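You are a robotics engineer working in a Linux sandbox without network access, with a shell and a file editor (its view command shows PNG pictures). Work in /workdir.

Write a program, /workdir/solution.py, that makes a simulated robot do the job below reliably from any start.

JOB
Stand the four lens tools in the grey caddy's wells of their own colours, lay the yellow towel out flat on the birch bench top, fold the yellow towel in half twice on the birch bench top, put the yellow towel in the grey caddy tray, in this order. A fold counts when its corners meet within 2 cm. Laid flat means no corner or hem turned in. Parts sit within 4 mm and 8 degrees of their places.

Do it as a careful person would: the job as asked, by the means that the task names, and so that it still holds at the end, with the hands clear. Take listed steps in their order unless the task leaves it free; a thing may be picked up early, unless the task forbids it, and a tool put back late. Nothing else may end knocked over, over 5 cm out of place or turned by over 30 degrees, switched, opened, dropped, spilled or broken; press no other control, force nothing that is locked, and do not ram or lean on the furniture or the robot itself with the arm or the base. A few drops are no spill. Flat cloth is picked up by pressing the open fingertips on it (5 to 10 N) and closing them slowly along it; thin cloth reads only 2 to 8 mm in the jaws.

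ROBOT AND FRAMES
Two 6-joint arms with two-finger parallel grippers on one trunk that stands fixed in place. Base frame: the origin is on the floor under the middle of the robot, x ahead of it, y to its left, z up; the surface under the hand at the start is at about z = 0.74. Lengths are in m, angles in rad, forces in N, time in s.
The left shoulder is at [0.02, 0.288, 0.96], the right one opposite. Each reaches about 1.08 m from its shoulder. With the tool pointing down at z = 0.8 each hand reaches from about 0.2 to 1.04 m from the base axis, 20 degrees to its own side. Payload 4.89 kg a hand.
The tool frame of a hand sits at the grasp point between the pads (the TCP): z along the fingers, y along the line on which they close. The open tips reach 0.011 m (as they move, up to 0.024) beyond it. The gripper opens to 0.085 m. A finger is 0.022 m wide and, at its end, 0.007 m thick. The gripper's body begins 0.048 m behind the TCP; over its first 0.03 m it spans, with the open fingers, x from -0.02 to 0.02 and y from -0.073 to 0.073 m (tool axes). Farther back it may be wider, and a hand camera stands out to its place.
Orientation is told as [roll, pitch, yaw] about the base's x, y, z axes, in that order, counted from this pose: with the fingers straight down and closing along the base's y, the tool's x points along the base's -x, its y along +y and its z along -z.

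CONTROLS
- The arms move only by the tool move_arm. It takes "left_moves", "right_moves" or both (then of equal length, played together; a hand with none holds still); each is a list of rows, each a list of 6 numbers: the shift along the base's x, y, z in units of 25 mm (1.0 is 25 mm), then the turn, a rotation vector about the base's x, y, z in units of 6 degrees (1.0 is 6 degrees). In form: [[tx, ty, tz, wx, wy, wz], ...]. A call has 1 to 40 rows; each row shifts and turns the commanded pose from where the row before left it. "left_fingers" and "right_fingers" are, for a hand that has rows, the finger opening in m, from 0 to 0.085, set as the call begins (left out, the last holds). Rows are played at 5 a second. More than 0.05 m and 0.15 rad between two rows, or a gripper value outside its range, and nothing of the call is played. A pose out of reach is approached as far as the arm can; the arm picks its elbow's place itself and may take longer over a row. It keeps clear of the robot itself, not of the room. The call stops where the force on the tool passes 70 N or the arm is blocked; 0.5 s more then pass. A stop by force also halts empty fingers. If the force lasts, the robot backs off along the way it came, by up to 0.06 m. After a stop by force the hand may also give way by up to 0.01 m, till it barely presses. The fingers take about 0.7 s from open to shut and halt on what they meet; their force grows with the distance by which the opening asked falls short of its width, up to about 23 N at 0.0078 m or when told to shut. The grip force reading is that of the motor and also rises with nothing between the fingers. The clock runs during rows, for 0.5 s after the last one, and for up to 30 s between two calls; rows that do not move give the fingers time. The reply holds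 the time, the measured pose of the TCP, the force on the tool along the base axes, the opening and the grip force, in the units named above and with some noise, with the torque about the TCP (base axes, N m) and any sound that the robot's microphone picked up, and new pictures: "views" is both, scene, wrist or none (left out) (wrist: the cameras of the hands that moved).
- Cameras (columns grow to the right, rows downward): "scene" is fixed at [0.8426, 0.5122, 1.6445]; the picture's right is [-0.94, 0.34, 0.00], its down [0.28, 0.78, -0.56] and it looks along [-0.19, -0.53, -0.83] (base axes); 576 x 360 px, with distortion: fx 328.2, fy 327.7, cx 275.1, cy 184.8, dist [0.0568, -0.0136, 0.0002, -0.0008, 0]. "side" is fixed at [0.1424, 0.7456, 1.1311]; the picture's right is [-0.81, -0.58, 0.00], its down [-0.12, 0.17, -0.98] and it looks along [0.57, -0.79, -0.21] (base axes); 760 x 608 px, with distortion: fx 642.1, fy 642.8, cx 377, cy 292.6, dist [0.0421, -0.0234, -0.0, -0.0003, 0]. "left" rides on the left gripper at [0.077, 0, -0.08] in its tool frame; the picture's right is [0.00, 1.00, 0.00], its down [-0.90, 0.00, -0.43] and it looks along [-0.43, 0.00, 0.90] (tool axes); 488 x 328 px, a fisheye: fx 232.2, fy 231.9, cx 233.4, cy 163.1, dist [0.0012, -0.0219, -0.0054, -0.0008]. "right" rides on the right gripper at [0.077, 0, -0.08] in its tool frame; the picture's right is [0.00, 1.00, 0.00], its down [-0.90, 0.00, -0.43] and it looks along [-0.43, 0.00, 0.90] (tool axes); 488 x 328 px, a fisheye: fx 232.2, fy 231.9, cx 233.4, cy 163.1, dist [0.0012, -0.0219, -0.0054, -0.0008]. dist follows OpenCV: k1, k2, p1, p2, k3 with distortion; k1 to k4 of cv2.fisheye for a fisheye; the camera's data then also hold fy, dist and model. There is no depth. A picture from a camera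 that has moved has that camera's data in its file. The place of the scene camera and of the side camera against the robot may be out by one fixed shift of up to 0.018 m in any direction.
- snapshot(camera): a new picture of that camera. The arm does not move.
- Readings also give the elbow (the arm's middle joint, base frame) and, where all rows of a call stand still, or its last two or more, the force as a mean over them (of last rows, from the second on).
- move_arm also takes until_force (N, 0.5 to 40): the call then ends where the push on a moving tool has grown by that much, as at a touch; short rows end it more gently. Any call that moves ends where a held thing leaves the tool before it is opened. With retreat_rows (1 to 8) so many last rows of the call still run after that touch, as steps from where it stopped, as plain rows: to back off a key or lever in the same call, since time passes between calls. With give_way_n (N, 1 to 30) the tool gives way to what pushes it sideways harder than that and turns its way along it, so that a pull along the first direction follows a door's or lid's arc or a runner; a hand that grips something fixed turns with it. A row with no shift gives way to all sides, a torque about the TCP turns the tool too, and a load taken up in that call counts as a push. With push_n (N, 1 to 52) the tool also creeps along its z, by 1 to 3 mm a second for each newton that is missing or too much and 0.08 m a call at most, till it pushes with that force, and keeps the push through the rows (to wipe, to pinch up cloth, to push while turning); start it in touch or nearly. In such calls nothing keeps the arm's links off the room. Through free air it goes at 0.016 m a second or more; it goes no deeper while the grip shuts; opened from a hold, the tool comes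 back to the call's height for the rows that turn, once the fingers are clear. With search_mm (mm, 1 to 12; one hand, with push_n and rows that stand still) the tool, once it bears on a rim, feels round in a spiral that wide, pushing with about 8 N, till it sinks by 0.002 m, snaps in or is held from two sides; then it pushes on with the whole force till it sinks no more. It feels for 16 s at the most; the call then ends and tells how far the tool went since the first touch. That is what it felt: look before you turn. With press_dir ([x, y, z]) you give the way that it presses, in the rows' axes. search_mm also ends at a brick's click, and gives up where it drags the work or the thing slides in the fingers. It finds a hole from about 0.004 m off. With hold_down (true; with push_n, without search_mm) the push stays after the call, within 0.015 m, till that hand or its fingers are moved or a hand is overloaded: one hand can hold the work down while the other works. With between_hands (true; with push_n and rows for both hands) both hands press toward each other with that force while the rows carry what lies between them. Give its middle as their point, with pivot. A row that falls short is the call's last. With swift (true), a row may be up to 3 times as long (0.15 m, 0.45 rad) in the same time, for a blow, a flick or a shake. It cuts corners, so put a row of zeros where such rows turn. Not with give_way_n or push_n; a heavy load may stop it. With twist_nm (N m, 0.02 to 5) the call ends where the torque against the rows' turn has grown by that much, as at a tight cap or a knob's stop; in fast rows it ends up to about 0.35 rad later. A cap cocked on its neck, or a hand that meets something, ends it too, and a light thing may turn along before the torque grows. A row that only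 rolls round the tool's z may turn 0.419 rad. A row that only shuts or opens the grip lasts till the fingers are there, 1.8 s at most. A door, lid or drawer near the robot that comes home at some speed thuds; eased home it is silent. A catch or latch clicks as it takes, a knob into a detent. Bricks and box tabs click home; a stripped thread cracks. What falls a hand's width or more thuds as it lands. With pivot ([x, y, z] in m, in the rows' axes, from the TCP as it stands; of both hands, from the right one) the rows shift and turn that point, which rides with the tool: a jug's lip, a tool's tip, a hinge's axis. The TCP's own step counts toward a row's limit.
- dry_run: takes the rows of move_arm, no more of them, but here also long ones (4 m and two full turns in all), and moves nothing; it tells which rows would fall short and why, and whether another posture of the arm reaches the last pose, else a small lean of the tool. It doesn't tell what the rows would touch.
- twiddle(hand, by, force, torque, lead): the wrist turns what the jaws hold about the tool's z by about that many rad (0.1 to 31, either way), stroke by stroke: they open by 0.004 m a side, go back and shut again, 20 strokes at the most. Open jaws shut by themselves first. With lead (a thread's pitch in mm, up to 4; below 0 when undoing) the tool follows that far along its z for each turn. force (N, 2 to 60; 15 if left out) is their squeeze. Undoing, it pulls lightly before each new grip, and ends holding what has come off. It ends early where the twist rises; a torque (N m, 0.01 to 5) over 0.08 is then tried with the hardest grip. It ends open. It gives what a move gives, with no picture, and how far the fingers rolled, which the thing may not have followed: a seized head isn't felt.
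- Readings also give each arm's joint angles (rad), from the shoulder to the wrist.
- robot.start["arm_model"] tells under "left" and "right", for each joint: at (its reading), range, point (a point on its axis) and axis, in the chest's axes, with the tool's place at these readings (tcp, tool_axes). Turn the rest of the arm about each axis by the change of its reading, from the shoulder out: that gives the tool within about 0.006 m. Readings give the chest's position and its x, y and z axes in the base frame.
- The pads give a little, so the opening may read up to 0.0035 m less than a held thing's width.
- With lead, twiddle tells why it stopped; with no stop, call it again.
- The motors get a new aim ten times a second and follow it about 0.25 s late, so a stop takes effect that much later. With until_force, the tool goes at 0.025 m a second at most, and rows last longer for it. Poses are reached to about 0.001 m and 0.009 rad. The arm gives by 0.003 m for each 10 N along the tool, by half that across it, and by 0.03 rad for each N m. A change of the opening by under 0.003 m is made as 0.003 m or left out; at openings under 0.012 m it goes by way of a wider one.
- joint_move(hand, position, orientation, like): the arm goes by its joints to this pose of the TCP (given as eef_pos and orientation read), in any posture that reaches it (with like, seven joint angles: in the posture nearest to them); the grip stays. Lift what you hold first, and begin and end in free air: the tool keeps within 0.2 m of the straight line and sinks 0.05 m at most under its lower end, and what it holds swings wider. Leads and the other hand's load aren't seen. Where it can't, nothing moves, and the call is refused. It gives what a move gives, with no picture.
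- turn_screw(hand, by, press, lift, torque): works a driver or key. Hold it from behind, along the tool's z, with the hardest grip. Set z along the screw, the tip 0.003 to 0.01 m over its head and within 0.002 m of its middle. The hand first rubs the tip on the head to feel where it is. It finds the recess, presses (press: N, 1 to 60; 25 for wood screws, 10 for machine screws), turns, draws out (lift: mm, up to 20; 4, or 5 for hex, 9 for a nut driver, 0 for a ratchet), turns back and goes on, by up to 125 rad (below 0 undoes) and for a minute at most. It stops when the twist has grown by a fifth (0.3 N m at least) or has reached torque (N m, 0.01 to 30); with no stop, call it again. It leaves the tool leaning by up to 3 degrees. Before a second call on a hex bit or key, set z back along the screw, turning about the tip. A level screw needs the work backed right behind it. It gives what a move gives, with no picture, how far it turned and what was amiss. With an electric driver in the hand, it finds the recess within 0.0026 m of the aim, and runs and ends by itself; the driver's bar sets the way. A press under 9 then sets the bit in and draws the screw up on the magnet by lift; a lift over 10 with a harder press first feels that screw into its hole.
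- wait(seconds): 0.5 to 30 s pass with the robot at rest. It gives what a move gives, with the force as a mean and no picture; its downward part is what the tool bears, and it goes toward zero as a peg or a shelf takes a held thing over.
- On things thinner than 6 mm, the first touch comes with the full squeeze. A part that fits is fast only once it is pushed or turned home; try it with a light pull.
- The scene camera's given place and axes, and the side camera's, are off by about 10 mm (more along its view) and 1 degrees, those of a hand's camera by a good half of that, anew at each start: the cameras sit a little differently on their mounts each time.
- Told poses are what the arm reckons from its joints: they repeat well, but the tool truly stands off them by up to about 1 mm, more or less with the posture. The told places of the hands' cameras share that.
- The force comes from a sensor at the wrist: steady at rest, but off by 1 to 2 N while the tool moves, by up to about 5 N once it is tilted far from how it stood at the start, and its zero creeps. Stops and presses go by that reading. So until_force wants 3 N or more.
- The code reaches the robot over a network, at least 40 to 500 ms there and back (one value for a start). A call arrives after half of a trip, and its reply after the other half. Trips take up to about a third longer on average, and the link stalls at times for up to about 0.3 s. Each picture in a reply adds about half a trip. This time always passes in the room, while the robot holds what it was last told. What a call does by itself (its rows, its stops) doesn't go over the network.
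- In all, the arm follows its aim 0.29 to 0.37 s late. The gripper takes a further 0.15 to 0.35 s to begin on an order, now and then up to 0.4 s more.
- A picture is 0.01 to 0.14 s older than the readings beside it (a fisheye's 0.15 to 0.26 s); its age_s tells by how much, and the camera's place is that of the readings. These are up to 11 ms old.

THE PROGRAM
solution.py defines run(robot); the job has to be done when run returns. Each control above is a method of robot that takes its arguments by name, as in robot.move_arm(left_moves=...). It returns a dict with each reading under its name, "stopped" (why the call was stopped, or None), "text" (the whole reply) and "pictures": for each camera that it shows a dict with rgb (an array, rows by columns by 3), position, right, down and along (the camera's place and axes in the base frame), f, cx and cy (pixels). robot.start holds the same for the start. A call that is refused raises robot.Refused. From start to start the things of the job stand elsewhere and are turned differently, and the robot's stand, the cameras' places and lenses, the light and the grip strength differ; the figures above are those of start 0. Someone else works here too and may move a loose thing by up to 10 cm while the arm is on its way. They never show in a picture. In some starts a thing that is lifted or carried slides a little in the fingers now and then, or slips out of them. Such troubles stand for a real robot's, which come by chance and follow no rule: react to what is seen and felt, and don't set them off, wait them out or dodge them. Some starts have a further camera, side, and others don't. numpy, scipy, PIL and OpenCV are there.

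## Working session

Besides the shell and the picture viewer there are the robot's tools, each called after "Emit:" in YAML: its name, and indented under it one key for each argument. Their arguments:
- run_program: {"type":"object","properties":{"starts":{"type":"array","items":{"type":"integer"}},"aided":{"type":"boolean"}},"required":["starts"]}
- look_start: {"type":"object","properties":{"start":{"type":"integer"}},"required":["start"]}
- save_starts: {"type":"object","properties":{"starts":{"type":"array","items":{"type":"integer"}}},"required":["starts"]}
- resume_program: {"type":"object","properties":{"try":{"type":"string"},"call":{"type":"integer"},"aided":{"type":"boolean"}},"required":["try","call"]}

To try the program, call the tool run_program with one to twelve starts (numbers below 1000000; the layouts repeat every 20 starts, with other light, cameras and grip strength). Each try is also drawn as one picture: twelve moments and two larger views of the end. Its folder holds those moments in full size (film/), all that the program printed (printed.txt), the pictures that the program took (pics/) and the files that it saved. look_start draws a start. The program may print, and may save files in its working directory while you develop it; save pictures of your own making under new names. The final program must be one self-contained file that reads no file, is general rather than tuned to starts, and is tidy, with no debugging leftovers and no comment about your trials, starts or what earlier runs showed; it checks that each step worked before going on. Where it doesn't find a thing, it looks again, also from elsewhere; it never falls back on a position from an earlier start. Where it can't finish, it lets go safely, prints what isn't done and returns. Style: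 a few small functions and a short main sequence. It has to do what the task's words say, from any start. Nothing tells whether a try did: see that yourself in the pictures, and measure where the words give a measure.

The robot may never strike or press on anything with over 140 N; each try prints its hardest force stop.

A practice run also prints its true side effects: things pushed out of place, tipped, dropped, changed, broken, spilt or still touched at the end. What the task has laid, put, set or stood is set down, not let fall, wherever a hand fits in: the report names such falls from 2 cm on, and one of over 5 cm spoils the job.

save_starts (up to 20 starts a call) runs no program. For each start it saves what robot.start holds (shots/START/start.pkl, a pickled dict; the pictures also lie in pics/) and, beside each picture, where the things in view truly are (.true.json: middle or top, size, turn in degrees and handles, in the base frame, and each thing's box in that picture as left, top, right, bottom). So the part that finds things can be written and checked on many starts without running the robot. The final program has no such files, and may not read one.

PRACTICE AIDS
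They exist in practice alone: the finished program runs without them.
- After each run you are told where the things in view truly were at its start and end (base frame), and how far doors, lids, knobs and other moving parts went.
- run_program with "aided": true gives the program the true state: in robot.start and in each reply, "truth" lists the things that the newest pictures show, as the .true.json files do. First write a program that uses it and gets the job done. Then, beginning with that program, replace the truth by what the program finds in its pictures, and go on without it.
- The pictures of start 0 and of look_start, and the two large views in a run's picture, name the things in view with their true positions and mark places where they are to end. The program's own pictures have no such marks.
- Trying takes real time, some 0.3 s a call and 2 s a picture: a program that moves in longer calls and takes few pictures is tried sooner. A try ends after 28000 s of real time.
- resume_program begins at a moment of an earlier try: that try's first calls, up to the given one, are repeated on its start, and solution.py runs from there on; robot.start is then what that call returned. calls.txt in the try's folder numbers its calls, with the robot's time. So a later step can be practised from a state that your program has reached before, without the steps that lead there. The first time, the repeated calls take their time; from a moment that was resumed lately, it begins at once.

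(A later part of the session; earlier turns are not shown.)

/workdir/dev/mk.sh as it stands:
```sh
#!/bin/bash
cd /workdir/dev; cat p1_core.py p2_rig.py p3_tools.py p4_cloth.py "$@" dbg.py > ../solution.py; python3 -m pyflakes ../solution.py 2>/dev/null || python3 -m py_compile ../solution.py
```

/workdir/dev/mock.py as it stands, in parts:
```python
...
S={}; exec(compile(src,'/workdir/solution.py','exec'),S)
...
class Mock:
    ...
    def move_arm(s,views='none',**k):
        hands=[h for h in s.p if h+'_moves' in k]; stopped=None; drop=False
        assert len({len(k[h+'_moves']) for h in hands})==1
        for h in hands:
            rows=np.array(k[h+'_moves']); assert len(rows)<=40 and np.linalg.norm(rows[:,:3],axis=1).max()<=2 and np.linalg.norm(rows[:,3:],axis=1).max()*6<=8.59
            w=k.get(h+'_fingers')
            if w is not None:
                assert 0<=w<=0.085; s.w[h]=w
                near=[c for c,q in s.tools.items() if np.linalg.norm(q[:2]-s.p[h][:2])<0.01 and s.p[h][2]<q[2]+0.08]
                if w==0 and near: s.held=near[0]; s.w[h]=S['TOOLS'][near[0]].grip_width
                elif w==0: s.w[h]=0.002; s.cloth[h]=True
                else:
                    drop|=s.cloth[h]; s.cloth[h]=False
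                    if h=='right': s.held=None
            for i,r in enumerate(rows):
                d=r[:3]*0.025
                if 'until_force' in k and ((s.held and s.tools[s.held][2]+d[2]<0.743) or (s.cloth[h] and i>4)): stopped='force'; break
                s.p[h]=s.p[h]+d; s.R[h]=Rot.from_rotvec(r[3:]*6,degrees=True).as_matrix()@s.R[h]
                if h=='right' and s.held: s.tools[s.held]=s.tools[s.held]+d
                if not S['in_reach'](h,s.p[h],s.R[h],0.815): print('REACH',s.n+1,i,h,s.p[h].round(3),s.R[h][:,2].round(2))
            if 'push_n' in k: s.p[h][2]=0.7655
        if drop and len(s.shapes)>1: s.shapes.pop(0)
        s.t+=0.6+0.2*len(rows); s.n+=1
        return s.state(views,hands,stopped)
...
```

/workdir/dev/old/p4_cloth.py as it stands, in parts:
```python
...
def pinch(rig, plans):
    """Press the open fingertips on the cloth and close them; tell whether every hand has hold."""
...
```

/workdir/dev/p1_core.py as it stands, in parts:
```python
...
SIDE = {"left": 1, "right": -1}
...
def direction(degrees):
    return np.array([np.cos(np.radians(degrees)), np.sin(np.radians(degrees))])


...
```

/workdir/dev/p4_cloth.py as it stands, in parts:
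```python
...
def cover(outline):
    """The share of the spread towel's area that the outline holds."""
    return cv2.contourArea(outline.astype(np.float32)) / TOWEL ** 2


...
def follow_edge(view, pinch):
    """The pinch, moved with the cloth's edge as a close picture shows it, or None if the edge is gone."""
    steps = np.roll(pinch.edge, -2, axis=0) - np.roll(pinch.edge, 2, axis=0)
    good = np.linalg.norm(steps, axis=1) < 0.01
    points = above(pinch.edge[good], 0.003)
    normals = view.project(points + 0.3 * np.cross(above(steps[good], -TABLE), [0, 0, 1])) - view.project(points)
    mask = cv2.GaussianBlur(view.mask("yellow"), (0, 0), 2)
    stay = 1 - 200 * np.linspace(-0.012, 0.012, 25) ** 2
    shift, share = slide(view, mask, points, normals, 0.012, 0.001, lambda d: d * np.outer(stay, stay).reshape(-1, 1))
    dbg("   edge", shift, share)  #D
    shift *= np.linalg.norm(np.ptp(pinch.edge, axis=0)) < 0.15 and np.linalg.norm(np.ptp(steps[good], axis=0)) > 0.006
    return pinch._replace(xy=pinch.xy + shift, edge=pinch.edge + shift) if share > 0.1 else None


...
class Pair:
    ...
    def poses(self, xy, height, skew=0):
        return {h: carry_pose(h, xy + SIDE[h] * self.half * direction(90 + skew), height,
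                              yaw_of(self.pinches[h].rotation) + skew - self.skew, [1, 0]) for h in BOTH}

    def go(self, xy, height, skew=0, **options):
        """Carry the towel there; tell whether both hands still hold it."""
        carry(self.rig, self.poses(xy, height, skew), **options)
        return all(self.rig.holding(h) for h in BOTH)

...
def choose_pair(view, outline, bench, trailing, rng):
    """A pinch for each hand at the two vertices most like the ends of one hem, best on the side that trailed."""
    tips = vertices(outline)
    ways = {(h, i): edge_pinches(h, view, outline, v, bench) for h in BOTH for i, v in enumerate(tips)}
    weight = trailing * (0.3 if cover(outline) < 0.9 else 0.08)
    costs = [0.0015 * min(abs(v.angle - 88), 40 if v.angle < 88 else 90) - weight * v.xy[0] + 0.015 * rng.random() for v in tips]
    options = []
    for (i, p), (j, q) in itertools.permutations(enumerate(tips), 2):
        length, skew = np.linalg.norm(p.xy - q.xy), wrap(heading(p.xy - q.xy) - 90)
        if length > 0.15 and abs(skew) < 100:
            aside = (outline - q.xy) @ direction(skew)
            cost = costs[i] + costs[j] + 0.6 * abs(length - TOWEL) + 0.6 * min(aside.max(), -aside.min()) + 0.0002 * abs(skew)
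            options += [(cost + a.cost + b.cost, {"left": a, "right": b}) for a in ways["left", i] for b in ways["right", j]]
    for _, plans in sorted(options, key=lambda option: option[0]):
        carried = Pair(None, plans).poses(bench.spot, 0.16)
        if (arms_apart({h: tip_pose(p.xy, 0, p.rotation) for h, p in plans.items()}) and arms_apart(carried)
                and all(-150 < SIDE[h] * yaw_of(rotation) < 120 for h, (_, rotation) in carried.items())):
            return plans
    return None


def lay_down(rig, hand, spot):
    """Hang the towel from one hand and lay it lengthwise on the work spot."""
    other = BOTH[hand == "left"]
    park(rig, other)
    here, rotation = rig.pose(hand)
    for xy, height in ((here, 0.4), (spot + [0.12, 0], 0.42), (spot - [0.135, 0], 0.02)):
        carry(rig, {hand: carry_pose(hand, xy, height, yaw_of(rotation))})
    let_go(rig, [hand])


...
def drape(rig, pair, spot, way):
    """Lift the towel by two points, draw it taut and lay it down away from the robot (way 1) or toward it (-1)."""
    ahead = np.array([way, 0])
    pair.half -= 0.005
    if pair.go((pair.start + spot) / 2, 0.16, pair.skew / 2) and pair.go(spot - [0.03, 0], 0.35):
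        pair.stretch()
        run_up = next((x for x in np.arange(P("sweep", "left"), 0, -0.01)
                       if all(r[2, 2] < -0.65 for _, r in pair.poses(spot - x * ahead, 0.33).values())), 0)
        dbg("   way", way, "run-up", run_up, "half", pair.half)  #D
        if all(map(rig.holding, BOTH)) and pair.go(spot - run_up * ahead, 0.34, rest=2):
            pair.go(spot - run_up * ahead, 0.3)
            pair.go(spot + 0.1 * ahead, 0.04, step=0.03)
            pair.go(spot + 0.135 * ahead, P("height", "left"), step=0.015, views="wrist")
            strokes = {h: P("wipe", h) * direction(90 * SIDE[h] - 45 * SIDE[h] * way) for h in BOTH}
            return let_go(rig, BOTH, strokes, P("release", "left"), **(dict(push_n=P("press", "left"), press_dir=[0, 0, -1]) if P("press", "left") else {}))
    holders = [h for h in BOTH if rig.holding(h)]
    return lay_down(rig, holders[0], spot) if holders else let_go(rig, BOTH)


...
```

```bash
    """Lift the doubled towel by its middle and lay it down with the new crease toward the caddy."""
    far_left, far_right, near_right, near_left = quadrangle(outline)
    yaw = heading(far_left + near_left - far_right - near_right) - 90
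    xy = (far_left + far_right) / 2 - P("inset2", "left") * direction(yaw) + P("bias2", "left") * direction(yaw + 90)
    xy += ((near_left + near_right - far_left - far_right) @ direction(yaw + 90)) / 4 * direction(yaw + 90)
    plan = pinch_at("left", outline, xy, yaw, yaw, P("opening2", "left"), P("force2", "left"))
    if not plan or not take(rig, {"left": plan}):
        return None
    dbg("   jaws", rig.width("left"))  #D
    width = rig.width("left")  #D
    for offset, height in ((0, 0.08), (0, 0.18), (P("sweep2", "left"), 0.16), (0, 0.09), (-0.06, 0.035), (-0.085, 0.012)):
        carry(rig, {"left": carry_pose("left", xy + [0, offset], height, 0)}, step=0.02, views="wrist")
    let_go(rig, ["left"], {"left": np.array([0, -P("wipe2", "left")])}, 0.03)
    _, outline = find_towel(rig, xy, 0.33)
    sides, gaps = measure(outline)
    dbg("FOLD2", sides, gaps, spread(rig, 2), width, PARAMS)  #D
    keep("fold", stage=2, outline=outline, params=dict(PARAMS), width=width)  #D
    return outline if abs(sides / TOWEL - 0.5).max() < 0.08 else None


def put_in_tray(rig, bench, outline):
    """Draw the folded towel by its last crease over the rim into the tray; tell whether it lies there folded."""
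    _, far_right, near_right, _ = quadrangle(outline)
    yaw, opening = heading(far_right - near_right), P("opening3", "left")
    xy = (far_right + near_right) / 2 + (opening / 2 - P("gap3", "left")) * direction(yaw + 90)
    plan = pinch_at("right", outline, xy, yaw, yaw - 90, opening, 8)
    park(rig, "left")
    if not plan or not take(rig, {"right": plan}):
        return False
    tray, yaw = bench.tray()
    left, lift = direction(yaw + 90), P("lift3", "left")
    for place, height in ((xy - 0.03 * left, lift), (tray + 0.13 * left, lift), (tray - 0.03 * left, lift), (tray - 0.06 * left, 0.016)):
        carry(rig, {"right": carry_pose("right", place, height, yaw)}, step=0.02, views="wrist")
    let_go(rig, ["right"], {"right": -P("wipe3", "left") * left}, 0.03)
    outline = towel_outline(rig.look("right", aim("right", tray, 0.33), fingers=0.085), 0.008)
    dbg("TRAY", *measure(outline), middle(outline) - tray, spread(rig, 2), PARAMS)  #D
    keep("fold", stage=3, outline=outline, params=dict(PARAMS))  #D
    return True
EOF
python3 - <<'EOF'
s=open('/workdir/dev/p1_core.py').read()
s=s.replace('''    def mask(self, colour):''','''    @functools.cached_property
    def clear(self):
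        """Where nothing but wood or the towel shows."""
        mask = colour_mask(self.rgb, "wood") | colour_mask(self.rgb, "yellow")
        return cv2.morphologyEx(mask, cv2.MORPH_CLOSE, np.ones((7, 7)))

    def mask(self, colour):''')
open('/workdir/dev/p1_core.py','w').write(s)
EOF
cat > e6.py <<'EOF'


ROUNDS, LIMIT = 14, 420
PARAMS = {}
CHOICES = dict(gap=(0.004, -0.012), sweep=(0.18, 0.23), height=(0.004,), wipe=(0.005, 0.02, 0.04), release=(0.04,), press=(0, 0, 3),
               bias1=(0.005,), wipe1=(0.001, 0.03), inset2=(0.065, 0.078), bias2=(0.005,), opening2=(0.065, 0.082), force2=(7, 10),
               sweep2=(0.08,), wipe2=(0.04,), opening3=(0.045, 0.06), gap3=(0.005,), lift3=(0.06,), wipe3=(0.015,))
def P(name, hand):
    return PARAMS[name][hand == "right" and name in ("gap", "wipe")]
def shuffle_params():
    PARAMS.update({k: [v[i] for i in RNG.integers(len(v), size=2 if k in ("gap", "wipe") else 1)] for k, v in CHOICES.items()})
def check_time(rig):
    if rig.state["t"] > LIMIT: raise GiveUp("time")
def spread(rig, folds):
    t = rig.robot.truth.get("yellow towel")
    if not t: return None
    c = np.array(t["own_corners"]); d = sorted(round(1000 * np.linalg.norm(a - b)) for a, b in itertools.combinations(c, 2))
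    return "TRUE", (d[:2] if folds == 1 else d), t["top_z"]
def run(robot):
    global RNG
    RNG = np.random.default_rng(int(1e4 * abs(sum(robot.start["left_eef_pos"]) + 7 * sum(robot.start["right_eef_pos"]))) + SEED)
    shuffle_params()
    rig, rng = Rig(robot), np.random.default_rng(0)
    try:
        bench = survey(rig)
        stow_tools(rig, bench)
        keep("mounts", mounts=rig.mounts, caddy=bench.caddy)
        while True:
            check_time(rig)
            outline = spread_towel(rig, bench, rng)
            outline = first_fold(rig, bench, outline)
            outline = outline if outline is None else second_fold(rig, bench, outline)
            if outline is not None:
                put_in_tray(rig, bench, outline)
    except GiveUp as e:
        dbg("GIVEUP", e)
SEED = 2
EOF
./mk.sh e6.py; sed -i 's/0 if s.w\[h\]>0.01 and not s.held else 30/0 if s.w[h]>0.01 and not (s.held and h=="right") else 30/' mock.py; time python3 mock.py 0.95 0.35 1 2>&1 | tail -20; grep -v "^#" /tmp/mock/dbg.txt | cut -c1-150 | head -70
```

```text
  File "/workdir/solution.py", line 338, in find_caddy
    caddy = match_caddy(rig.look("right", leaned("right", above(xy, 0.24), upright())))
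                        ~~~~~~~~^^^^^^^^^^^^^^^^^^^^^^^^^^^^^^^^^^^^^^^^^^^^^^^^^^^^^^
  File "/workdir/solution.py", line 280, in look
    self.move({hand: list(path)}, rest=2, views="wrist", **options)
    ~~~~~~~~~^^^^^^^^^^^^^^^^^^^^^^^^^^^^^^^^^^^^^^^^^^^^^^^^^^^^^^
  File "/workdir/solution.py", line 261, in move
    self.play({hand: r[first:first + 40] for hand, r in rows.items()},
    ~~~~~~~~~^^^^^^^^^^^^^^^^^^^^^^^^^^^^^^^^^^^^^^^^^^^^^^^^^^^^^^^^^
              views=views if first + 40 >= count else "none", **options)
              ^^^^^^^^^^^^^^^^^^^^^^^^^^^^^^^^^^^^^^^^^^^^^^^^^^^^^^^^^^
  File "/workdir/solution.py", line 254, in play
    self.state = self.robot.move_arm(**{f"{hand}_moves": rows[hand] for hand in rows}, **options)
                 ~~~~~~~~~~~~~~~~~~~^^^^^^^^^^^^^^^^^^^^^^^^^^^^^^^^^^^^^^^^^^^^^^^^^^^^^^^^^^^^^
  File "/workdir/solution.py", line 1033, in call
    st = getattr(s._r, name)(**kw); s._see(st)
  File "/workdir/dev/mock.py", line 64, in move_arm
    if not S['in_reach'](h,s.p[h],s.R[h],0.815): print('REACH',s.n+1,i,h,s.p[h].round(3),s.R[h][:,2].round(2))
           ~~~~~~~~~~~~~^^^^^^^^^^^^^^^^^^^^^^^
TypeError: in_reach() takes 3 positional arguments but 4 were given
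Traceback (most recent call last):
  File "/workdir/solution.py", line 1049, in run
    _run(_Spy(robot))
    ~~~~^^^^^^^^^^^^^
  File "/workdir/solution.py", line 999, in run
    bench = survey(rig)
  File "/workdir/solution.py", line 373, in survey
    caddy = calibrate(rig, "right", find_caddy(rig), [((0.06, 0), 0.14, 0), ((0, 0.02), 0.16, -70),
                                    ~~~~~~~~~~^^^^^
  File "/workdir/solution.py", line 338, in find_caddy
    caddy = match_caddy(rig.look("right", leaned("right", above(xy, 0.24), upright())))
                        ~~~~~~~~^^^^^^^^^^^^^^^^^^^^^^^^^^^^^^^^^^^^^^^^^^^^^^^^^^^^^^
  File "/workdir/solution.py", line 280, in look
    self.move({hand: list(path)}, rest=2, views="wrist", **options)
    ~~~~~~~~~^^^^^^^^^^^^^^^^^^^^^^^^^^^^^^^^^^^^^^^^^^^^^^^^^^^^^^
  File "/workdir/solution.py", line 261, in move
    self.play({hand: r[first:first + 40] for hand, r in rows.items()},
    ~~~~~~~~~^^^^^^^^^^^^^^^^^^^^^^^^^^^^^^^^^^^^^^^^^^^^^^^^^^^^^^^^^
  File "/workdir/solution.py", line 254, in play
    self.state = self.robot.move_arm(**{f"{hand}_moves": rows[hand] for hand in rows}, **options)
                 ~~~~~~~~~~~~~~~~~~~^^^^^^^^^^^^^^^^^^^^^^^^^^^^^^^^^^^^^^^^^^^^^^^^^^^^^^^^^^^^^
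  File "/workdir/solution.py", line 1033, in call
    st = getattr(s._r, name)(**kw); s._see(st)
  File "/workdir/dev/mock.py", line 64, in move_arm
    if not S['in_reach'](h,s.p[h],s.R[h],0.815): print('REACH',s.n+1,i,h,s.p[h].round(3),s.R[h][:,2].round(2))
           ~~~~~~~~~~~~~^^^^^^^^^^^^^^^^^^^^^^^
TypeError: in_reach() takes 3 positional arguments but 4 were given

real	0m1.222s
user	0m1.118s
sys	0m0.158s
```

```bash
cd /workdir/dev; wc -l p?_*.py; python3 - <<'EOF'
s=open('mock.py').read()
s=s.replace("not S['in_reach'](h,s.p[h],s.R[h],0.815)","np.linalg.norm(S['wrist_joints'](h,s.p[h],s.R[h])[-1]-S['shoulder'](h))>0.815")
s=s.replace("        s.t+=0.6","        if not S['arms_apart']({h:(s.p[h],s.R[h]) for h in s.p}): print('NEAR',s.n+1)\n        s.t+=0.6")
s=s.replace("(s.cloth[h] and i>4)","(s.cloth[h] and i>4 and len(hands)>1)")
open('mock.py','w').write(s)
EOF
time python3 mock.py 0.95 0.35 1 2>&1 | tail -8; grep -v "^#" /tmp/mock/dbg.txt | cut -c1-150 | head -70
```

```text
  183 p1_core.py
   98 p2_rig.py
  275 p3_tools.py
  418 p4_cloth.py
  974 total
REACH 143 8 right [0.913 0.216 1.182] [ 0.76  0.57 -0.31]
REACH 158 7 right [0.913 0.216 1.183] [ 0.76  0.57 -0.31]
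REACH 173 7 right [0.913 0.216 1.183] [ 0.76  0.57 -0.31]
REACH 188 7 right [0.913 0.216 1.182] [ 0.76  0.57 -0.31]
REACH 203 8 right [0.913 0.216 1.183] [ 0.76  0.57 -0.31]
REACH 218 7 right [0.913 0.216 1.179] [ 0.76  0.57 -0.31]
done
calibrated right 16 [-0.0002, -0.0005, -0.0013, -0.0001, 0.0002, -0.0002, 0.7515, -0.1499, -0.0007] 0.0736 0.4111
calibrated left 12 [-0.0035, 0.0002, -0.0006, -0.0001, 0.0009, 0.0004, 0.7515, -0.1499, -0.0007] 0.0799 0.3176
tools {'orange': (array([ 0.66710274, -0.1494868 ]), 0.7684558629989624), 'green': (array([ 0.66779615, -0.04969654]), 0.6711673736572266), 'blue': (a
pick orange -0.0 [0.6675, -0.15] 0.693246066570282 False
carry orange 0 0.062
   well [0.0001, -0.0002] 0.9480826258659363
   touch 0.0057 0.0077
pick green -0.0 [0.6675, -0.05] 0.5094846487045288 False
carry green -45 0.062
   well [0.0, 0.0] 0.8655235171318054
   touch 0.0056 0.0056
pick blue -0.0 [0.6673, 0.05] 0.7708288431167603 False
carry blue 0 0.062
   well [0.0, 0.0] 0.8740017414093018
   touch 0.0057 0.0067
pick red -0.0 [0.6677, -0.25] 0.8604468703269958 False
carry red -45 0.122
   well [0.0, 0.0001] 0.9166519045829773
   touch 0.0059 0.0109
inspect [-0.0002, 0.0024, -0.0028] [-0.0006, -0.0001, 0.0002]
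   feet [0.007, 0.006, 0.007, 0.011]
ROUND cover 0.19 False [0.1419, 0.1406, 0.1446, 0.1105] [0.0005, 0.0008, 0.0027, 0.0014] [0.0606, 0.3601] {'gap': [-0.012, 0.004], 'sweep': [0.23], 'h
   edge [0.0, 0.0] 0.7997963032939217
   edge [0.0, 0.0] 0.8089849374123982
PINCH 0 left o0.042 w0.0020/30 right o0.042 w0.0020/30
   way 1 run-up 0.23 half 0.0991
ROUND cover 0.47 False [0.0897, 0.235, 0.4193, 0.2536] [0.001, 0.0004, 0.003, 0.0026] [0.0606, 0.3601] {'gap': [0.004, -0.012], 'sweep': [0.18], 'heig
   edge [0.001, 0.001] 0.8128269992535195
   edge [-0.001, -0.001] 0.7815000722500417
PINCH 0 left o0.042 w0.0020/30 right o0.042 w0.0020/30
   way -1 run-up 0.13 half 0.16
ROUND cover 0.99 True [0.3101, 0.3092, 0.3105, 0.3089] [0.0018, 0.001, 0.0006, 0.0018] [0.0606, 0.3601] {'gap': [-0.012, 0.004], 'sweep': [0.18], 'hei
   edge [0.001, 0.002] 0.8408877922827854
   edge [-0.005, -0.002] 0.8114084268869746
PINCH 0 left o0.045 w0.0020/30 right o0.045 w0.0020/30
FOLD1 [0.3088, 0.1549, 0.3118, 0.1548] [0.0009, 0.0007, 0.0007, 0.0023] None {'gap': [-0.012, 0.004], 'sweep': [0.18], 'height': [0.004], 'wipe': [0.0
   edge [0.0, -0.002] 0.7099294885820643
PINCH 0 left o0.082 w0.0020/30
   jaws 0.002
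FOLD2 [0.1548, 0.1547, 0.1553, 0.1547] [0.001, 0.0009, 0.0007, 0.0018] None 0.002 {'gap': [-0.012, 0.004], 'sweep': [0.18], 'height': [0.004], 'wipe':
   edge [0.0, -0.001] 0.8526275512867503
PINCH 0 right o0.045 w0.0020/30
TRAY [0.1564, 0.1558, 0.1568, 0.1558] [0.0006, 0.0007, 0.0011, 0.0005] [0.0012, 0.0002] None {'gap': [-0.012, 0.004], 'sweep': [0.18], 'height': [0.00
ROUND cover 0.26 False [0.1593, 0.1593, 0.1589, 0.1594] [0.0012, 0.0012, 0.0019, 0.0018] [0.0606, 0.3801] {'gap': [-0.012, 0.004], 'sweep': [0.23], 'h
   edge [0.002, 0.001] 0.7011328243129709
PINCH 0 right o0.060 w0.0020/30
ROUND cover 0.26 False [0.1592, 0.1594, 0.1588, 0.1595] [0.0012, 0.0011, 0.0018, 0.002] [0.0606, 0.3801] {'gap': [-0.012, -0.012], 'sweep': [0.18], 'h
   edge [0.003, 0.001] 0.8325159580191857
PINCH 0 right o0.060 w0.0020/30
ROUND cover 0.26 False [0.1588, 0.159, 0.1593, 0.1594] [0.001, 0.0015, 0.0008, 0.0017] [0.0606, 0.3801] {'gap': [-0.012, -0.012], 'sweep': [0.23], 'he
   edge [0.002, 0.0] 0.7185890106912612
PINCH 0 right o0.060 w0.0020/30
ROUND cover 0.26 False [0.1593, 0.1588, 0.1588, 0.1589] [0.0013, 0.0012, 0.0014, 0.0013] [0.0606, 0.3801] {'gap': [0.004, -0.012], 'sweep': [0.18], 'h
   edge [0.002, 0.001] 0.7585801877329852
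PINCH 0 right o0.060 w0.0020/30
ROUND cover 0.26 False [0.1589, 0.1591, 0.1592, 0.1596] [0.0012, 0.0014, 0.001, 0.0017] [0.0606, 0.3801] {'gap': [0.004, -0.012], 'sweep': [0.18], 'he
   edge [0.003, 0.001] 0.7255319528502451
PINCH 0 right o0.060 w0.0020/30
ROUND cover 0.26 False [0.1589, 0.159, 0.1591, 0.1591] [0.0012, 0.001, 0.0018, 0.0014] [0.0606, 0.3801] {'gap': [0.004, 0.004], 'sweep': [0.23], 'heig
   edge [0.002, -0.001] 0.6946349965952056
PINCH 0 right o0.060 w0.0020/30
ROUND cover 0.26 False [0.1588, 0.1591, 0.1592, 0.1595] [0.0009, 0.0014, 0.0015, 0.0016] [0.0606, 0.3801] {'gap': [0.004, -0.012], 'sweep': [0.18], 'h
GIVEUP time
real	0m16.725s
user	0m23.973s
sys	0m1.046s
```

```bash
cd /workdir/dev; python3 - <<'EOF'
s=open('p4_cloth.py').read()
s=s.replace('''    shift *= np.linalg.norm(np.ptp(pinch.edge, axis=0)) < 0.15 and np.linalg.norm(np.ptp(steps[good], axis=0)) > 0.006
''','''    shift = (shift @ direction(pinch.outward)) * direction(pinch.outward)
''')
s=s.replace('''((here, 0.4), (spot + [0.12, 0], 0.42), (spot - [0.135, 0], 0.02))''','''((here, 0.38), (spot + [0.05, 0.02 * SIDE[hand]], 0.38), (spot - [0.1, 0], 0.03))''')
s=s.replace('''    weight = trailing * (0.3 if cover(outline) < 0.9 else 0.08)
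''','''    weight = trailing * (0.3 if 0.4 < cover(outline) < 0.9 else 0.08)
''')
open('p4_cloth.py','w').write(s)
EOF
./mk.sh e6.py; for a in "0.95 0.35" "0.75 0.15" "0.95 0.15" "0.75 0.35"; do echo == $a; python3 mock.py $a 1 2>&1 | head -12; grep -E "way|GIVE|FOLD|TRAY|Trace" /tmp/mock/dbg.txt | cut -c1-70; done
```

```text
== 0.95 0.35
done
   way 1 run-up 0.23 half 0.0991
   way -1 run-up 0.13 half 0.1597
FOLD1 [0.3089, 0.1551, 0.3116, 0.1548] [0.0008, 0.001, 0.0004, 0.0023]
FOLD2 [0.1548, 0.1546, 0.1555, 0.1546] [0.0005, 0.001, 0.0005, 0.0011]
TRAY [0.1565, 0.1557, 0.1568, 0.1557] [0.0006, 0.0008, 0.0015, 0.0009]
GIVEUP time
== 0.75 0.15
done
   way 1 run-up 0.23 half 0.0989
   way -1 run-up 0.18 half 0.1589
FOLD1 [0.3089, 0.1547, 0.3109, 0.1545] [0.0006, 0.0006, 0.0009, 0.0021
FOLD2 [0.1547, 0.1547, 0.1549, 0.1545] [0.0011, 0.0012, 0.0007, 0.0016
TRAY [0.1567, 0.1571, 0.1567, 0.1571] [0.0004, 0.0006, 0.0005, 0.0009]
GIVEUP time
== 0.95 0.15
done
   way 1 run-up 0.23 half 0.099
   way -1 run-up 0.18 half 0.1596
FOLD1 [0.3092, 0.1552, 0.3096, 0.155] [0.0011, 0.0019, 0.001, 0.0016] 
FOLD2 [0.1547, 0.1553, 0.1545, 0.1549] [0.0012, 0.0012, 0.0006, 0.0006
TRAY [0.1565, 0.1568, 0.1569, 0.1567] [0.0005, 0.0007, 0.0008, 0.0007]
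GIVEUP time
== 0.75 0.35
done
   way 1 run-up 0.23 half 0.0994
   way -1 run-up 0.18 half 0.1601
FOLD1 [0.309, 0.1547, 0.3115, 0.1549] [0.0006, 0.0002, 0.0005, 0.0007]
FOLD2 [0.1548, 0.1547, 0.1554, 0.1547] [0.0014, 0.0014, 0.0005, 0.0017
TRAY [0.1573, 0.1573, 0.1556, 0.1572] [0.0004, 0.0011, 0.0004, 0.0006]
GIVEUP time
```

```bash
cd /workdir/dev; python3 - <<'EOF'
s=open('p4_cloth.py').read()
s=s.replace("r[2, 2] < -0.65 for _, r in pair.poses(spot - x * ahead, 0.33)","r[2, 2] < -0.52 for _, r in pair.poses(spot - x * ahead, 0.33)")
s=s.replace('''            pair.go(spot + 0.1 * ahead, 0.04, step=0.03)
            pair.go(spot + 0.135 * ahead, P''','''            end = spot + np.clip(0.305 - run_up, 0.135, 0.16) * ahead
            pair.go(end - 0.035 * ahead, 0.04, step=0.03)
            pair.go(end, P''')
s=s.replace('pair.go(spot - run_up * ahead, 0.34, rest=2)','pair.go(spot - run_up * ahead, 0.33, rest=2)')
s=s.replace("            pair.go(spot - run_up * ahead, 0.3)\n","")
open('p4_cloth.py','w').write(s)
EOF
./mk.sh e6.py; python3 mock.py 0.95 0.35 1 2>&1 | head -12; grep -E "way|GIVE|FOLD|TRAY|Trace" /tmp/mock/dbg.txt | cut -c1-70
```

```text
done
   way 1 run-up 0.23 half 0.0991
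   way -1 run-up 0.16 half 0.1595
FOLD1 [0.309, 0.1551, 0.3115, 0.1546] [0.0006, 0.0005, 0.0006, 0.0018]
FOLD2 [0.1556, 0.1547, 0.1534, 0.1547] [0.0017, 0.0015, 0.0005, 0.0005
TRAY [0.1566, 0.1557, 0.1567, 0.1558] [0.0012, 0.0012, 0.0014, 0.0013]
GIVEUP time
```

Emit:
run_program:
  starts: [32,33,34,35,36,37,38,39,40,41,42,43]
  aided: true

```text
start 32: the program ran to its end; ended at 439 s after 214 calls; force stops 0; side effects: none; picture: runs/019_start32/film.png
truly, at the start (base frame, m): blue spray bottle middle [0.636, -0.338, 0.787], turned -2.0 degrees; red blower middle [0.602, -0.072, 0.796], turned -89.0 degrees; green swab tube middle [0.633, -0.249, 0.78], turned -162.0 degrees; orange brush middle [0.624, -0.15, 0.781], turned -59.0 degrees; yellow towel middle [0.742, 0.198, 0.759], its own corners [[0.767, 0.215, 0.741], [0.849, 0.204, 0.758], [0.697, 0.101, 0.741], [0.665, 0.23, 0.742]], 24% lying open; birch bench top top [0.903, 0.3, 0.74], turned -90.0 degrees; grey caddy tray top [0.845, -0.2, 0.744], turned -90.0 degrees; teal t-shirt middle [0.792, 0.513, 0.784], its own corners (two of the hem, then the upper outer ends) [[0.698, 0.505, 0.743], [0.802, 0.531, 0.742], [0.711, 0.384, 0.752], [0.723, 0.572, 0.741]], the middle of its top edge [0.902, 0.481, 0.745], 12% lying open; grey caddy middle [0.817, -0.2, 0.753], turned -90.0 degrees
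truly, at the end (base frame, m): blue spray bottle middle [0.702, -0.116, 0.791], turned -2.0 degrees; red blower middle [0.703, -0.176, 0.8], turned -45.0 degrees; green swab tube middle [0.704, -0.236, 0.784], turned 154.0 degrees; orange brush middle [0.704, -0.289, 0.785], turned -48.0 degrees; yellow towel middle [0.766, 0.167, 0.742], its own corners [[0.658, 0.327, 0.741], [0.626, 0.044, 0.741], [0.908, 0.002, 0.754], [0.922, 0.306, 0.741]], 95% lying open; birch bench top top [0.903, 0.3, 0.74], turned -90.0 degrees; grey caddy tray top [0.844, -0.2, 0.744], turned -90.0 degrees; grey caddy middle [0.816, -0.2, 0.753], turned -90.0 degrees

start 33: the program ran to its end; ended at 433 s after 214 calls; force stops 0; side effects: none; picture: runs/019_start33/film.png
truly, at the start (base frame, m): blue spray bottle middle [0.558, -0.304, 0.787], turned 125.0 degrees; red blower middle [0.545, 0.035, 0.796], turned 28.0 degrees; green swab tube middle [0.626, -0.359, 0.78], turned -171.0 degrees; orange brush middle [0.547, -0.11, 0.781], turned -106.0 degrees; yellow towel middle [0.677, 0.148, 0.76], its own corners [[0.706, 0.153, 0.741], [0.783, 0.115, 0.749], [0.581, 0.117, 0.741], [0.59, 0.189, 0.741]], 27% lying open; birch bench top top [0.853, 0.3, 0.74], turned -90.0 degrees; grey caddy tray top [0.795, -0.2, 0.744], turned -90.0 degrees; grey caddy middle [0.767, -0.2, 0.753], turned -90.0 degrees; teal t-shirt middle [0.742, 0.513, 0.784], its own corners (two of the hem, then the upper outer ends) [[0.648, 0.505, 0.743], [0.752, 0.531, 0.742], [0.661, 0.384, 0.752], [0.673, 0.572, 0.741]], the middle of its top edge [0.852, 0.481, 0.745], 12% lying open
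truly, at the end (base frame, m): blue spray bottle middle [0.653, -0.115, 0.791], turned 64.0 degrees; red blower middle [0.544, 0.04, 0.796], turned 39.0 degrees; green swab tube middle [0.653, -0.236, 0.784], turned 146.0 degrees; orange brush middle [0.655, -0.289, 0.785], turned -120.0 degrees; yellow towel middle [0.732, 0.195, 0.743], its own corners [[0.575, 0.331, 0.741], [0.605, 0.037, 0.749], [0.87, 0.05, 0.741], [0.856, 0.35, 0.741]], 91% lying open; birch bench top top [0.853, 0.3, 0.74], turned -90.0 degrees; grey caddy tray top [0.795, -0.2, 0.744], turned -90.0 degrees; grey caddy middle [0.766, -0.2, 0.753], turned -90.0 degrees

start 34: the program ran to its end; ended at 434 s after 191 calls; force stops 0; side effects: none; picture: runs/019_start34/film.png
truly, at the start (base frame, m): blue spray bottle middle [0.629, -0.335, 0.787], turned 26.0 degrees; red blower middle [0.588, -0.146, 0.796], turned -107.0 degrees; green swab tube middle [0.638, -0.419, 0.78], turned -53.0 degrees; orange brush middle [0.618, -0.242, 0.781], turned -84.0 degrees; yellow towel middle [0.813, -0.007, 0.758], its own corners [[0.84, 0.01, 0.741], [0.925, -0.008, 0.766], [0.756, -0.092, 0.741], [0.688, 0.024, 0.742]], 31% lying open; birch bench top top [0.902, 0.2, 0.74], turned -90.0 degrees; grey caddy tray top [0.845, -0.3, 0.744], turned -90.0 degrees; teal t-shirt middle [0.792, 0.413, 0.784], its own corners (two of the hem, then the upper outer ends) [[0.698, 0.405, 0.743], [0.802, 0.431, 0.742], [0.711, 0.284, 0.752], [0.723, 0.472, 0.741]], the middle of its top edge [0.902, 0.381, 0.745], 12% lying open; grey caddy middle [0.817, -0.3, 0.753], turned -90.0 degrees
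truly, at the end (base frame, m): blue spray bottle middle [0.704, -0.215, 0.791], turned 27.0 degrees; red blower middle [0.705, -0.275, 0.8], turned -62.0 degrees; green swab tube middle [0.704, -0.336, 0.784], turned -98.0 degrees; orange brush middle [0.704, -0.388, 0.785], turned -84.0 degrees; yellow towel middle [0.833, 0.079, 0.751], its own corners [[0.825, 0.23, 0.741], [0.724, -0.039, 0.745], [0.94, -0.004, 0.741], [0.893, 0.148, 0.741]], 49% lying open; birch bench top top [0.902, 0.2, 0.74], turned -90.0 degrees; grey caddy tray top [0.845, -0.3, 0.744], turned -90.0 degrees; grey caddy middle [0.817, -0.3, 0.753], turned -90.0 degrees

start 35: the program ran to its end; ended at 471 s after 208 calls; force stops 0; side effects: none; picture: runs/019_start35/film.png
truly, at the start (base frame, m): blue spray bottle middle [0.539, 0.073, 0.787], turned 121.0 degrees; red blower middle [0.566, -0.055, 0.796], turned -99.0 degrees; green swab tube middle [0.547, -0.256, 0.78], turned -64.0 degrees; orange brush middle [0.588, -0.157, 0.781], turned -117.0 degrees; yellow towel middle [0.761, 0.135, 0.757], its own corners [[0.784, 0.139, 0.741], [0.867, 0.099, 0.743], [0.645, 0.084, 0.741], [0.645, 0.186, 0.742]], 29% lying open; birch bench top top [0.852, 0.35, 0.74], turned -90.0 degrees; grey caddy tray top [0.795, -0.15, 0.744], turned -90.0 degrees; grey caddy middle [0.767, -0.15, 0.753], turned -90.0 degrees; teal t-shirt middle [0.742, 0.563, 0.784], its own corners (two of the hem, then the upper outer ends) [[0.648, 0.555, 0.743], [0.752, 0.581, 0.742], [0.661, 0.434, 0.752], [0.673, 0.622, 0.741]], the middle of its top edge [0.852, 0.531, 0.745], 12% lying open
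truly, at the end (base frame, m): blue spray bottle middle [0.655, -0.065, 0.791], turned 121.0 degrees; red blower middle [0.653, -0.125, 0.8], turned -56.0 degrees; green swab tube middle [0.654, -0.186, 0.784], turned -19.0 degrees; orange brush middle [0.654, -0.237, 0.785], turned -117.0 degrees; yellow towel middle [0.679, 0.205, 0.742], its own corners [[0.522, 0.341, 0.744], [0.566, 0.058, 0.741], [0.846, 0.068, 0.755], [0.814, 0.364, 0.741]], 95% lying open; birch bench top top [0.852, 0.35, 0.74], turned -90.0 degrees; grey caddy tray top [0.795, -0.15, 0.744], turned -90.0 degrees; grey caddy middle [0.767, -0.15, 0.753], turned -90.0 degrees

start 36: the program ran to its end; ended at 438 s after 175 calls; force stops 0; side effects: none; picture: runs/019_start36/film.png
truly, at the start (base frame, m): blue spray bottle middle [0.528, -0.285, 0.787], turned 103.0 degrees; red blower middle [0.563, -0.187, 0.796], turned -171.0 degrees; green swab tube middle [0.556, -0.424, 0.78], turned -49.0 degrees; orange brush middle [0.574, -0.279, 0.781], turned -81.0 degrees; yellow towel middle [0.747, 0.037, 0.758], its own corners [[0.779, 0.071, 0.741], [0.858, 0.046, 0.755], [0.679, -0.035, 0.741], [0.65, 0.106, 0.742]], 32% lying open; birch bench top top [0.852, 0.2, 0.74], turned -90.0 degrees; grey caddy tray top [0.795, -0.3, 0.744], turned -90.0 degrees; grey caddy middle [0.767, -0.3, 0.753], turned -90.0 degrees; teal t-shirt middle [0.742, 0.413, 0.784], its own corners (two of the hem, then the upper outer ends) [[0.648, 0.405, 0.743], [0.752, 0.431, 0.742], [0.661, 0.284, 0.752], [0.673, 0.472, 0.741]], the middle of its top edge [0.852, 0.381, 0.745], 12% lying open
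truly, at the end (base frame, m): blue spray bottle middle [0.655, -0.216, 0.791], turned 103.0 degrees; red blower middle [0.563, -0.186, 0.796], turned -170.0 degrees; green swab tube middle [0.654, -0.335, 0.784], turned -4.0 degrees; orange brush middle [0.654, -0.388, 0.785], turned -81.0 degrees; yellow towel middle [0.752, 0.094, 0.742], its own corners [[0.873, 0.215, 0.741], [0.644, 0.271, 0.759], [0.574, -0.02, 0.751], [0.865, -0.078, 0.741]], 91% lying open; birch bench top top [0.852, 0.2, 0.74], turned -90.0 degrees; grey caddy tray top [0.795, -0.3, 0.744], turned -90.0 degrees; grey caddy middle [0.767, -0.3, 0.753], turned -90.0 degrees

start 37: the program ran to its end; ended at 447 s after 188 calls; force stops 0; side effects: none; picture: runs/019_start37/film.png
truly, at the start (base frame, m): blue spray bottle middle [0.62, -0.241, 0.787], turned -90.0 degrees; red blower middle [0.626, -0.1, 0.796], turned -94.0 degrees; green swab tube middle [0.611, -0.304, 0.78], turned 60.0 degrees; orange brush middle [0.639, -0.165, 0.781], turned -110.0 degrees; yellow towel middle [0.707, 0.178, 0.757], its own corners [[0.732, 0.197, 0.741], [0.818, 0.189, 0.748], [0.632, 0.133, 0.741], [0.561, 0.205, 0.746]], 31% lying open; birch bench top top [0.903, 0.3, 0.74], turned -90.0 degrees; grey caddy tray top [0.845, -0.2, 0.744], turned -90.0 degrees; grey caddy middle [0.817, -0.2, 0.753], turned -90.0 degrees
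truly, at the end (base frame, m): blue spray bottle middle [0.704, -0.116, 0.791], turned -90.0 degrees; red blower middle [0.704, -0.177, 0.8], turned -139.0 degrees; green swab tube middle [0.705, -0.235, 0.784], turned 75.0 degrees; orange brush middle [0.704, -0.289, 0.785], turned -110.0 degrees; yellow towel middle [0.712, 0.162, 0.743], its own corners [[0.584, 0.006, 0.741], [0.847, 0.021, 0.741], [0.865, 0.313, 0.758], [0.591, 0.277, 0.741]], 89% lying open; birch bench top top [0.903, 0.3, 0.74], turned -90.0 degrees; grey caddy tray top [0.845, -0.2, 0.744], turned -90.0 degrees; grey caddy middle [0.817, -0.2, 0.753], turned -90.0 degrees

start 38: the program ran to its end; ended at 466 s after 194 calls; force stops 0; side effects: none; picture: runs/019_start38/film.png
truly, at the start (base frame, m): blue spray bottle middle [0.447, -0.237, 0.787], turned 105.0 degrees; red blower middle [0.459, -0.072, 0.796], turned 54.0 degrees; green swab tube middle [0.541, -0.351, 0.78], turned -100.0 degrees; orange brush middle [0.473, -0.162, 0.781], turned -114.0 degrees; yellow towel middle [0.582, 0.198, 0.756], its own corners [[0.618, 0.196, 0.741], [0.672, 0.136, 0.745], [0.499, 0.199, 0.741], [0.46, 0.272, 0.741]], 32% lying open; birch bench top top [0.753, 0.3, 0.74], turned -90.0 degrees; grey caddy tray top [0.695, -0.2, 0.744], turned -90.0 degrees; grey caddy middle [0.667, -0.2, 0.753], turned -90.0 degrees; teal t-shirt middle [0.642, 0.513, 0.784], its own corners (two of the hem, then the upper outer ends) [[0.548, 0.505, 0.743], [0.652, 0.531, 0.742], [0.561, 0.384, 0.752], [0.573, 0.572, 0.741]], the middle of its top edge [0.752, 0.481, 0.745], 12% lying open
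truly, at the end (base frame, m): blue spray bottle middle [0.554, -0.117, 0.791], turned 104.0 degrees; red blower middle [0.554, -0.177, 0.8], turned 10.0 degrees; green swab tube middle [0.553, -0.235, 0.784], turned -79.0 degrees; orange brush middle [0.554, -0.288, 0.785], turned -84.0 degrees; yellow towel middle [0.617, 0.141, 0.747], its own corners [[0.695, 0.199, 0.75], [0.666, 0.159, 0.741], [0.681, 0.232, 0.741], [0.68, 0.229, 0.754]], 26% lying open; birch bench top top [0.753, 0.3, 0.74], turned -90.0 degrees; grey caddy tray top [0.695, -0.2, 0.744], turned -90.0 degrees; grey caddy middle [0.667, -0.2, 0.753], turned -90.0 degrees; teal t-shirt middle [0.642, 0.513, 0.784], its own corners (two of the hem, then the upper outer ends) [[0.548, 0.505, 0.743], [0.652, 0.531, 0.742], [0.561, 0.384, 0.752], [0.573, 0.572, 0.741]], the middle of its top edge [0.752, 0.481, 0.745], 12% lying open

start 39: the program ran to its end; ended at 453 s after 203 calls; force stops 0; side effects: none; picture: runs/019_start39/film.png
truly, at the start (base frame, m): blue spray bottle middle [0.574, -0.162, 0.787], turned -99.0 degrees; red blower middle [0.561, -0.027, 0.796], turned -90.0 degrees; green swab tube middle [0.59, -0.261, 0.78], turned -160.0 degrees; orange brush middle [0.593, -0.111, 0.781], turned -78.0 degrees; yellow towel middle [0.72, 0.178, 0.76], its own corners [[0.748, 0.201, 0.741], [0.843, 0.174, 0.76], [0.631, 0.149, 0.741], [0.636, 0.214, 0.741]], 27% lying open; birch bench top top [0.852, 0.35, 0.74], turned -90.0 degrees; grey caddy tray top [0.795, -0.15, 0.744], turned -90.0 degrees; grey caddy middle [0.767, -0.15, 0.753], turned -90.0 degrees; teal t-shirt middle [0.742, 0.563, 0.784], its own corners (two of the hem, then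 the upper outer ends) [[0.648, 0.555, 0.743], [0.752, 0.581, 0.742], [0.661, 0.434, 0.752], [0.673, 0.622, 0.741]], the middle of its top edge [0.852, 0.531, 0.745], 12% lying open
truly, at the end (base frame, m): blue spray bottle middle [0.654, -0.065, 0.791], turned -100.0 degrees; red blower middle [0.654, -0.126, 0.8], turned -134.0 degrees; green swab tube middle [0.653, -0.185, 0.784], turned 155.0 degrees; orange brush middle [0.653, -0.238, 0.785], turned -69.0 degrees; yellow towel middle [0.668, 0.226, 0.742], its own corners [[0.527, 0.066, 0.741], [0.526, 0.36, 0.745], [0.81, 0.393, 0.755], [0.807, 0.109, 0.741]], 95% lying open; birch bench top top [0.852, 0.35, 0.74], turned -90.0 degrees; grey caddy tray top [0.795, -0.15, 0.744], turned -90.0 degrees; grey caddy middle [0.767, -0.15, 0.753], turned -90.0 degrees

start 40: the program ran to its end; ended at 428 s after 170 calls; force stops 0; side effects: none; picture: runs/019_start40/film.png
truly, at the start (base frame, m): blue spray bottle middle [0.579, -0.444, 0.787], turned 146.0 degrees; red blower middle [0.56, -0.193, 0.796], turned 10.0 degrees; green swab tube middle [0.591, -0.332, 0.78], turned -180.0 degrees; orange brush middle [0.577, -0.288, 0.781], turned -118.0 degrees; yellow towel middle [0.748, 0.044, 0.758], its own corners [[0.78, 0.047, 0.741], [0.851, 0.005, 0.751], [0.65, 0.012, 0.741], [0.66, 0.116, 0.747]], 25% lying open; birch bench top top [0.852, 0.2, 0.74], turned -90.0 degrees; grey caddy tray top [0.795, -0.3, 0.744], turned -90.0 degrees; grey caddy middle [0.767, -0.3, 0.753], turned -90.0 degrees
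truly, at the end (base frame, m): blue spray bottle middle [0.659, -0.22, 0.791], turned 143.0 degrees; red blower middle [0.56, -0.193, 0.796], turned 10.0 degrees; green swab tube middle [0.654, -0.34, 0.784], turned 134.0 degrees; orange brush middle [0.652, -0.391, 0.785], turned -124.0 degrees; yellow towel middle [0.713, 0.076, 0.742], its own corners [[0.865, -0.069, 0.741], [0.584, -0.083, 0.741], [0.559, 0.216, 0.741], [0.842, 0.224, 0.741]], 95% lying open; birch bench top top [0.852, 0.2, 0.74], turned -90.0 degrees; grey caddy tray top [0.796, -0.31, 0.744], turned -92.0 degrees; grey caddy middle [0.767, -0.309, 0.753], turned -92.0 degrees

start 41: the program ran to its end; ended at 469 s after 208 calls; force stops 0; side effects: none; picture: runs/019_start41/film.png
truly, at the start (base frame, m): blue spray bottle middle [0.624, -0.303, 0.787], turned -115.0 degrees; red blower middle [0.62, -0.122, 0.796], turned -154.0 degrees; green swab tube middle [0.622, -0.372, 0.78], turned -126.0 degrees; orange brush middle [0.64, -0.255, 0.781], turned -79.0 degrees; yellow towel middle [0.816, 0.103, 0.758], its own corners [[0.836, 0.12, 0.744], [0.921, 0.109, 0.75], [0.759, 0.018, 0.741], [0.718, 0.115, 0.741]], 26% lying open; birch bench top top [0.902, 0.25, 0.74], turned -90.0 degrees; grey caddy tray top [0.845, -0.25, 0.744], turned -90.0 degrees; grey caddy middle [0.817, -0.25, 0.753], turned -90.0 degrees
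truly, at the end (base frame, m): blue spray bottle middle [0.705, -0.166, 0.791], turned -115.0 degrees; red blower middle [0.704, -0.226, 0.8], turned -110.0 degrees; green swab tube middle [0.704, -0.286, 0.784], turned -126.0 degrees; orange brush middle [0.705, -0.337, 0.785], turned -71.0 degrees; yellow towel middle [0.799, 0.148, 0.742], its own corners [[0.936, 0.267, 0.741], [0.91, -0.009, 0.752], [0.628, 0.022, 0.743], [0.681, 0.32, 0.758]], 91% lying open; birch bench top top [0.902, 0.25, 0.74], turned -90.0 degrees; grey caddy tray top [0.845, -0.25, 0.744], turned -90.0 degrees; grey caddy middle [0.817, -0.25, 0.753], turned -90.0 degrees

start 42: the program ran to its end; ended at 436 s after 172 calls; force stops 0; side effects: none; picture: runs/019_start42/film.png
truly, at the start (base frame, m): blue spray bottle middle [0.581, -0.375, 0.787], turned 29.0 degrees; red blower middle [0.516, -0.244, 0.796], turned 41.0 degrees; green swab tube middle [0.515, -0.105, 0.78], turned -79.0 degrees; orange brush middle [0.496, -0.152, 0.781], turned -84.0 degrees; yellow towel middle [0.654, 0.147, 0.758], its own corners [[0.68, 0.182, 0.741], [0.768, 0.156, 0.756], [0.586, 0.022, 0.741], [0.56, 0.18, 0.741]], 28% lying open; birch bench top top [0.802, 0.3, 0.74], turned -90.0 degrees; grey caddy tray top [0.745, -0.2, 0.744], turned -90.0 degrees; grey caddy middle [0.717, -0.2, 0.753], turned -90.0 degrees; teal t-shirt middle [0.692, 0.513, 0.784], its own corners (two of the hem, then the upper outer ends) [[0.598, 0.505, 0.743], [0.702, 0.531, 0.742], [0.611, 0.384, 0.752], [0.623, 0.572, 0.741]], the middle of its top edge [0.802, 0.481, 0.745], 12% lying open
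truly, at the end (base frame, m): blue spray bottle middle [0.603, -0.116, 0.791], turned 29.0 degrees; red blower middle [0.604, -0.177, 0.8], turned -7.0 degrees; green swab tube middle [0.604, -0.235, 0.784], turned -35.0 degrees; orange brush middle [0.605, -0.287, 0.785], turned -84.0 degrees; yellow towel middle [0.739, 0.191, 0.748], its own corners [[0.674, 0.324, 0.757], [0.595, 0.094, 0.761], [0.87, 0.036, 0.749], [0.775, 0.258, 0.748]], 57% lying open; birch bench top top [0.802, 0.3, 0.74], turned -90.0 degrees; grey caddy tray top [0.745, -0.2, 0.744], turned -90.0 degrees; grey caddy middle [0.717, -0.2, 0.753], turned -90.0 degrees

start 43: the program ran to its end; ended at 452 s after 195 calls; force stops 0; side effects: none; picture: runs/019_start43/film.png
truly, at the start (base frame, m): blue spray bottle middle [0.567, -0.194, 0.787], turned -32.0 degrees; red blower middle [0.585, -0.023, 0.796], turned 179.0 degrees; green swab tube middle [0.59, -0.264, 0.78], turned 180.0 degrees; orange brush middle [0.575, -0.099, 0.781], turned -94.0 degrees; yellow towel middle [0.667, 0.254, 0.759], its own corners [[0.696, 0.252, 0.741], [0.749, 0.202, 0.744], [0.563, 0.22, 0.741], [0.621, 0.34, 0.741]], 24% lying open; birch bench top top [0.852, 0.35, 0.74], turned -90.0 degrees; grey caddy tray top [0.795, -0.15, 0.744], turned -90.0 degrees; grey caddy middle [0.767, -0.15, 0.753], turned -90.0 degrees; teal t-shirt middle [0.741, 0.563, 0.784], its own corners (two of the hem, then the upper outer ends) [[0.648, 0.555, 0.743], [0.752, 0.581, 0.742], [0.661, 0.434, 0.752], [0.673, 0.622, 0.741]], the middle of its top edge [0.852, 0.531, 0.745], 12% lying open
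truly, at the end (base frame, m): blue spray bottle middle [0.654, -0.067, 0.791], turned -33.0 degrees; red blower middle [0.655, -0.126, 0.8], turned -136.0 degrees; green swab tube middle [0.655, -0.186, 0.784], turned 150.0 degrees; orange brush middle [0.653, -0.238, 0.785], turned -94.0 degrees; yellow towel middle [0.759, 0.222, 0.743], its own corners [[0.598, 0.365, 0.743], [0.634, 0.064, 0.741], [0.851, 0.078, 0.747], [0.857, 0.363, 0.756]], 84% lying open; birch bench top top [0.852, 0.35, 0.74], turned -90.0 degrees; grey caddy tray top [0.795, -0.15, 0.744], turned -90.0 degrees; grey caddy middle [0.767, -0.15, 0.753], turned -90.0 degrees
```

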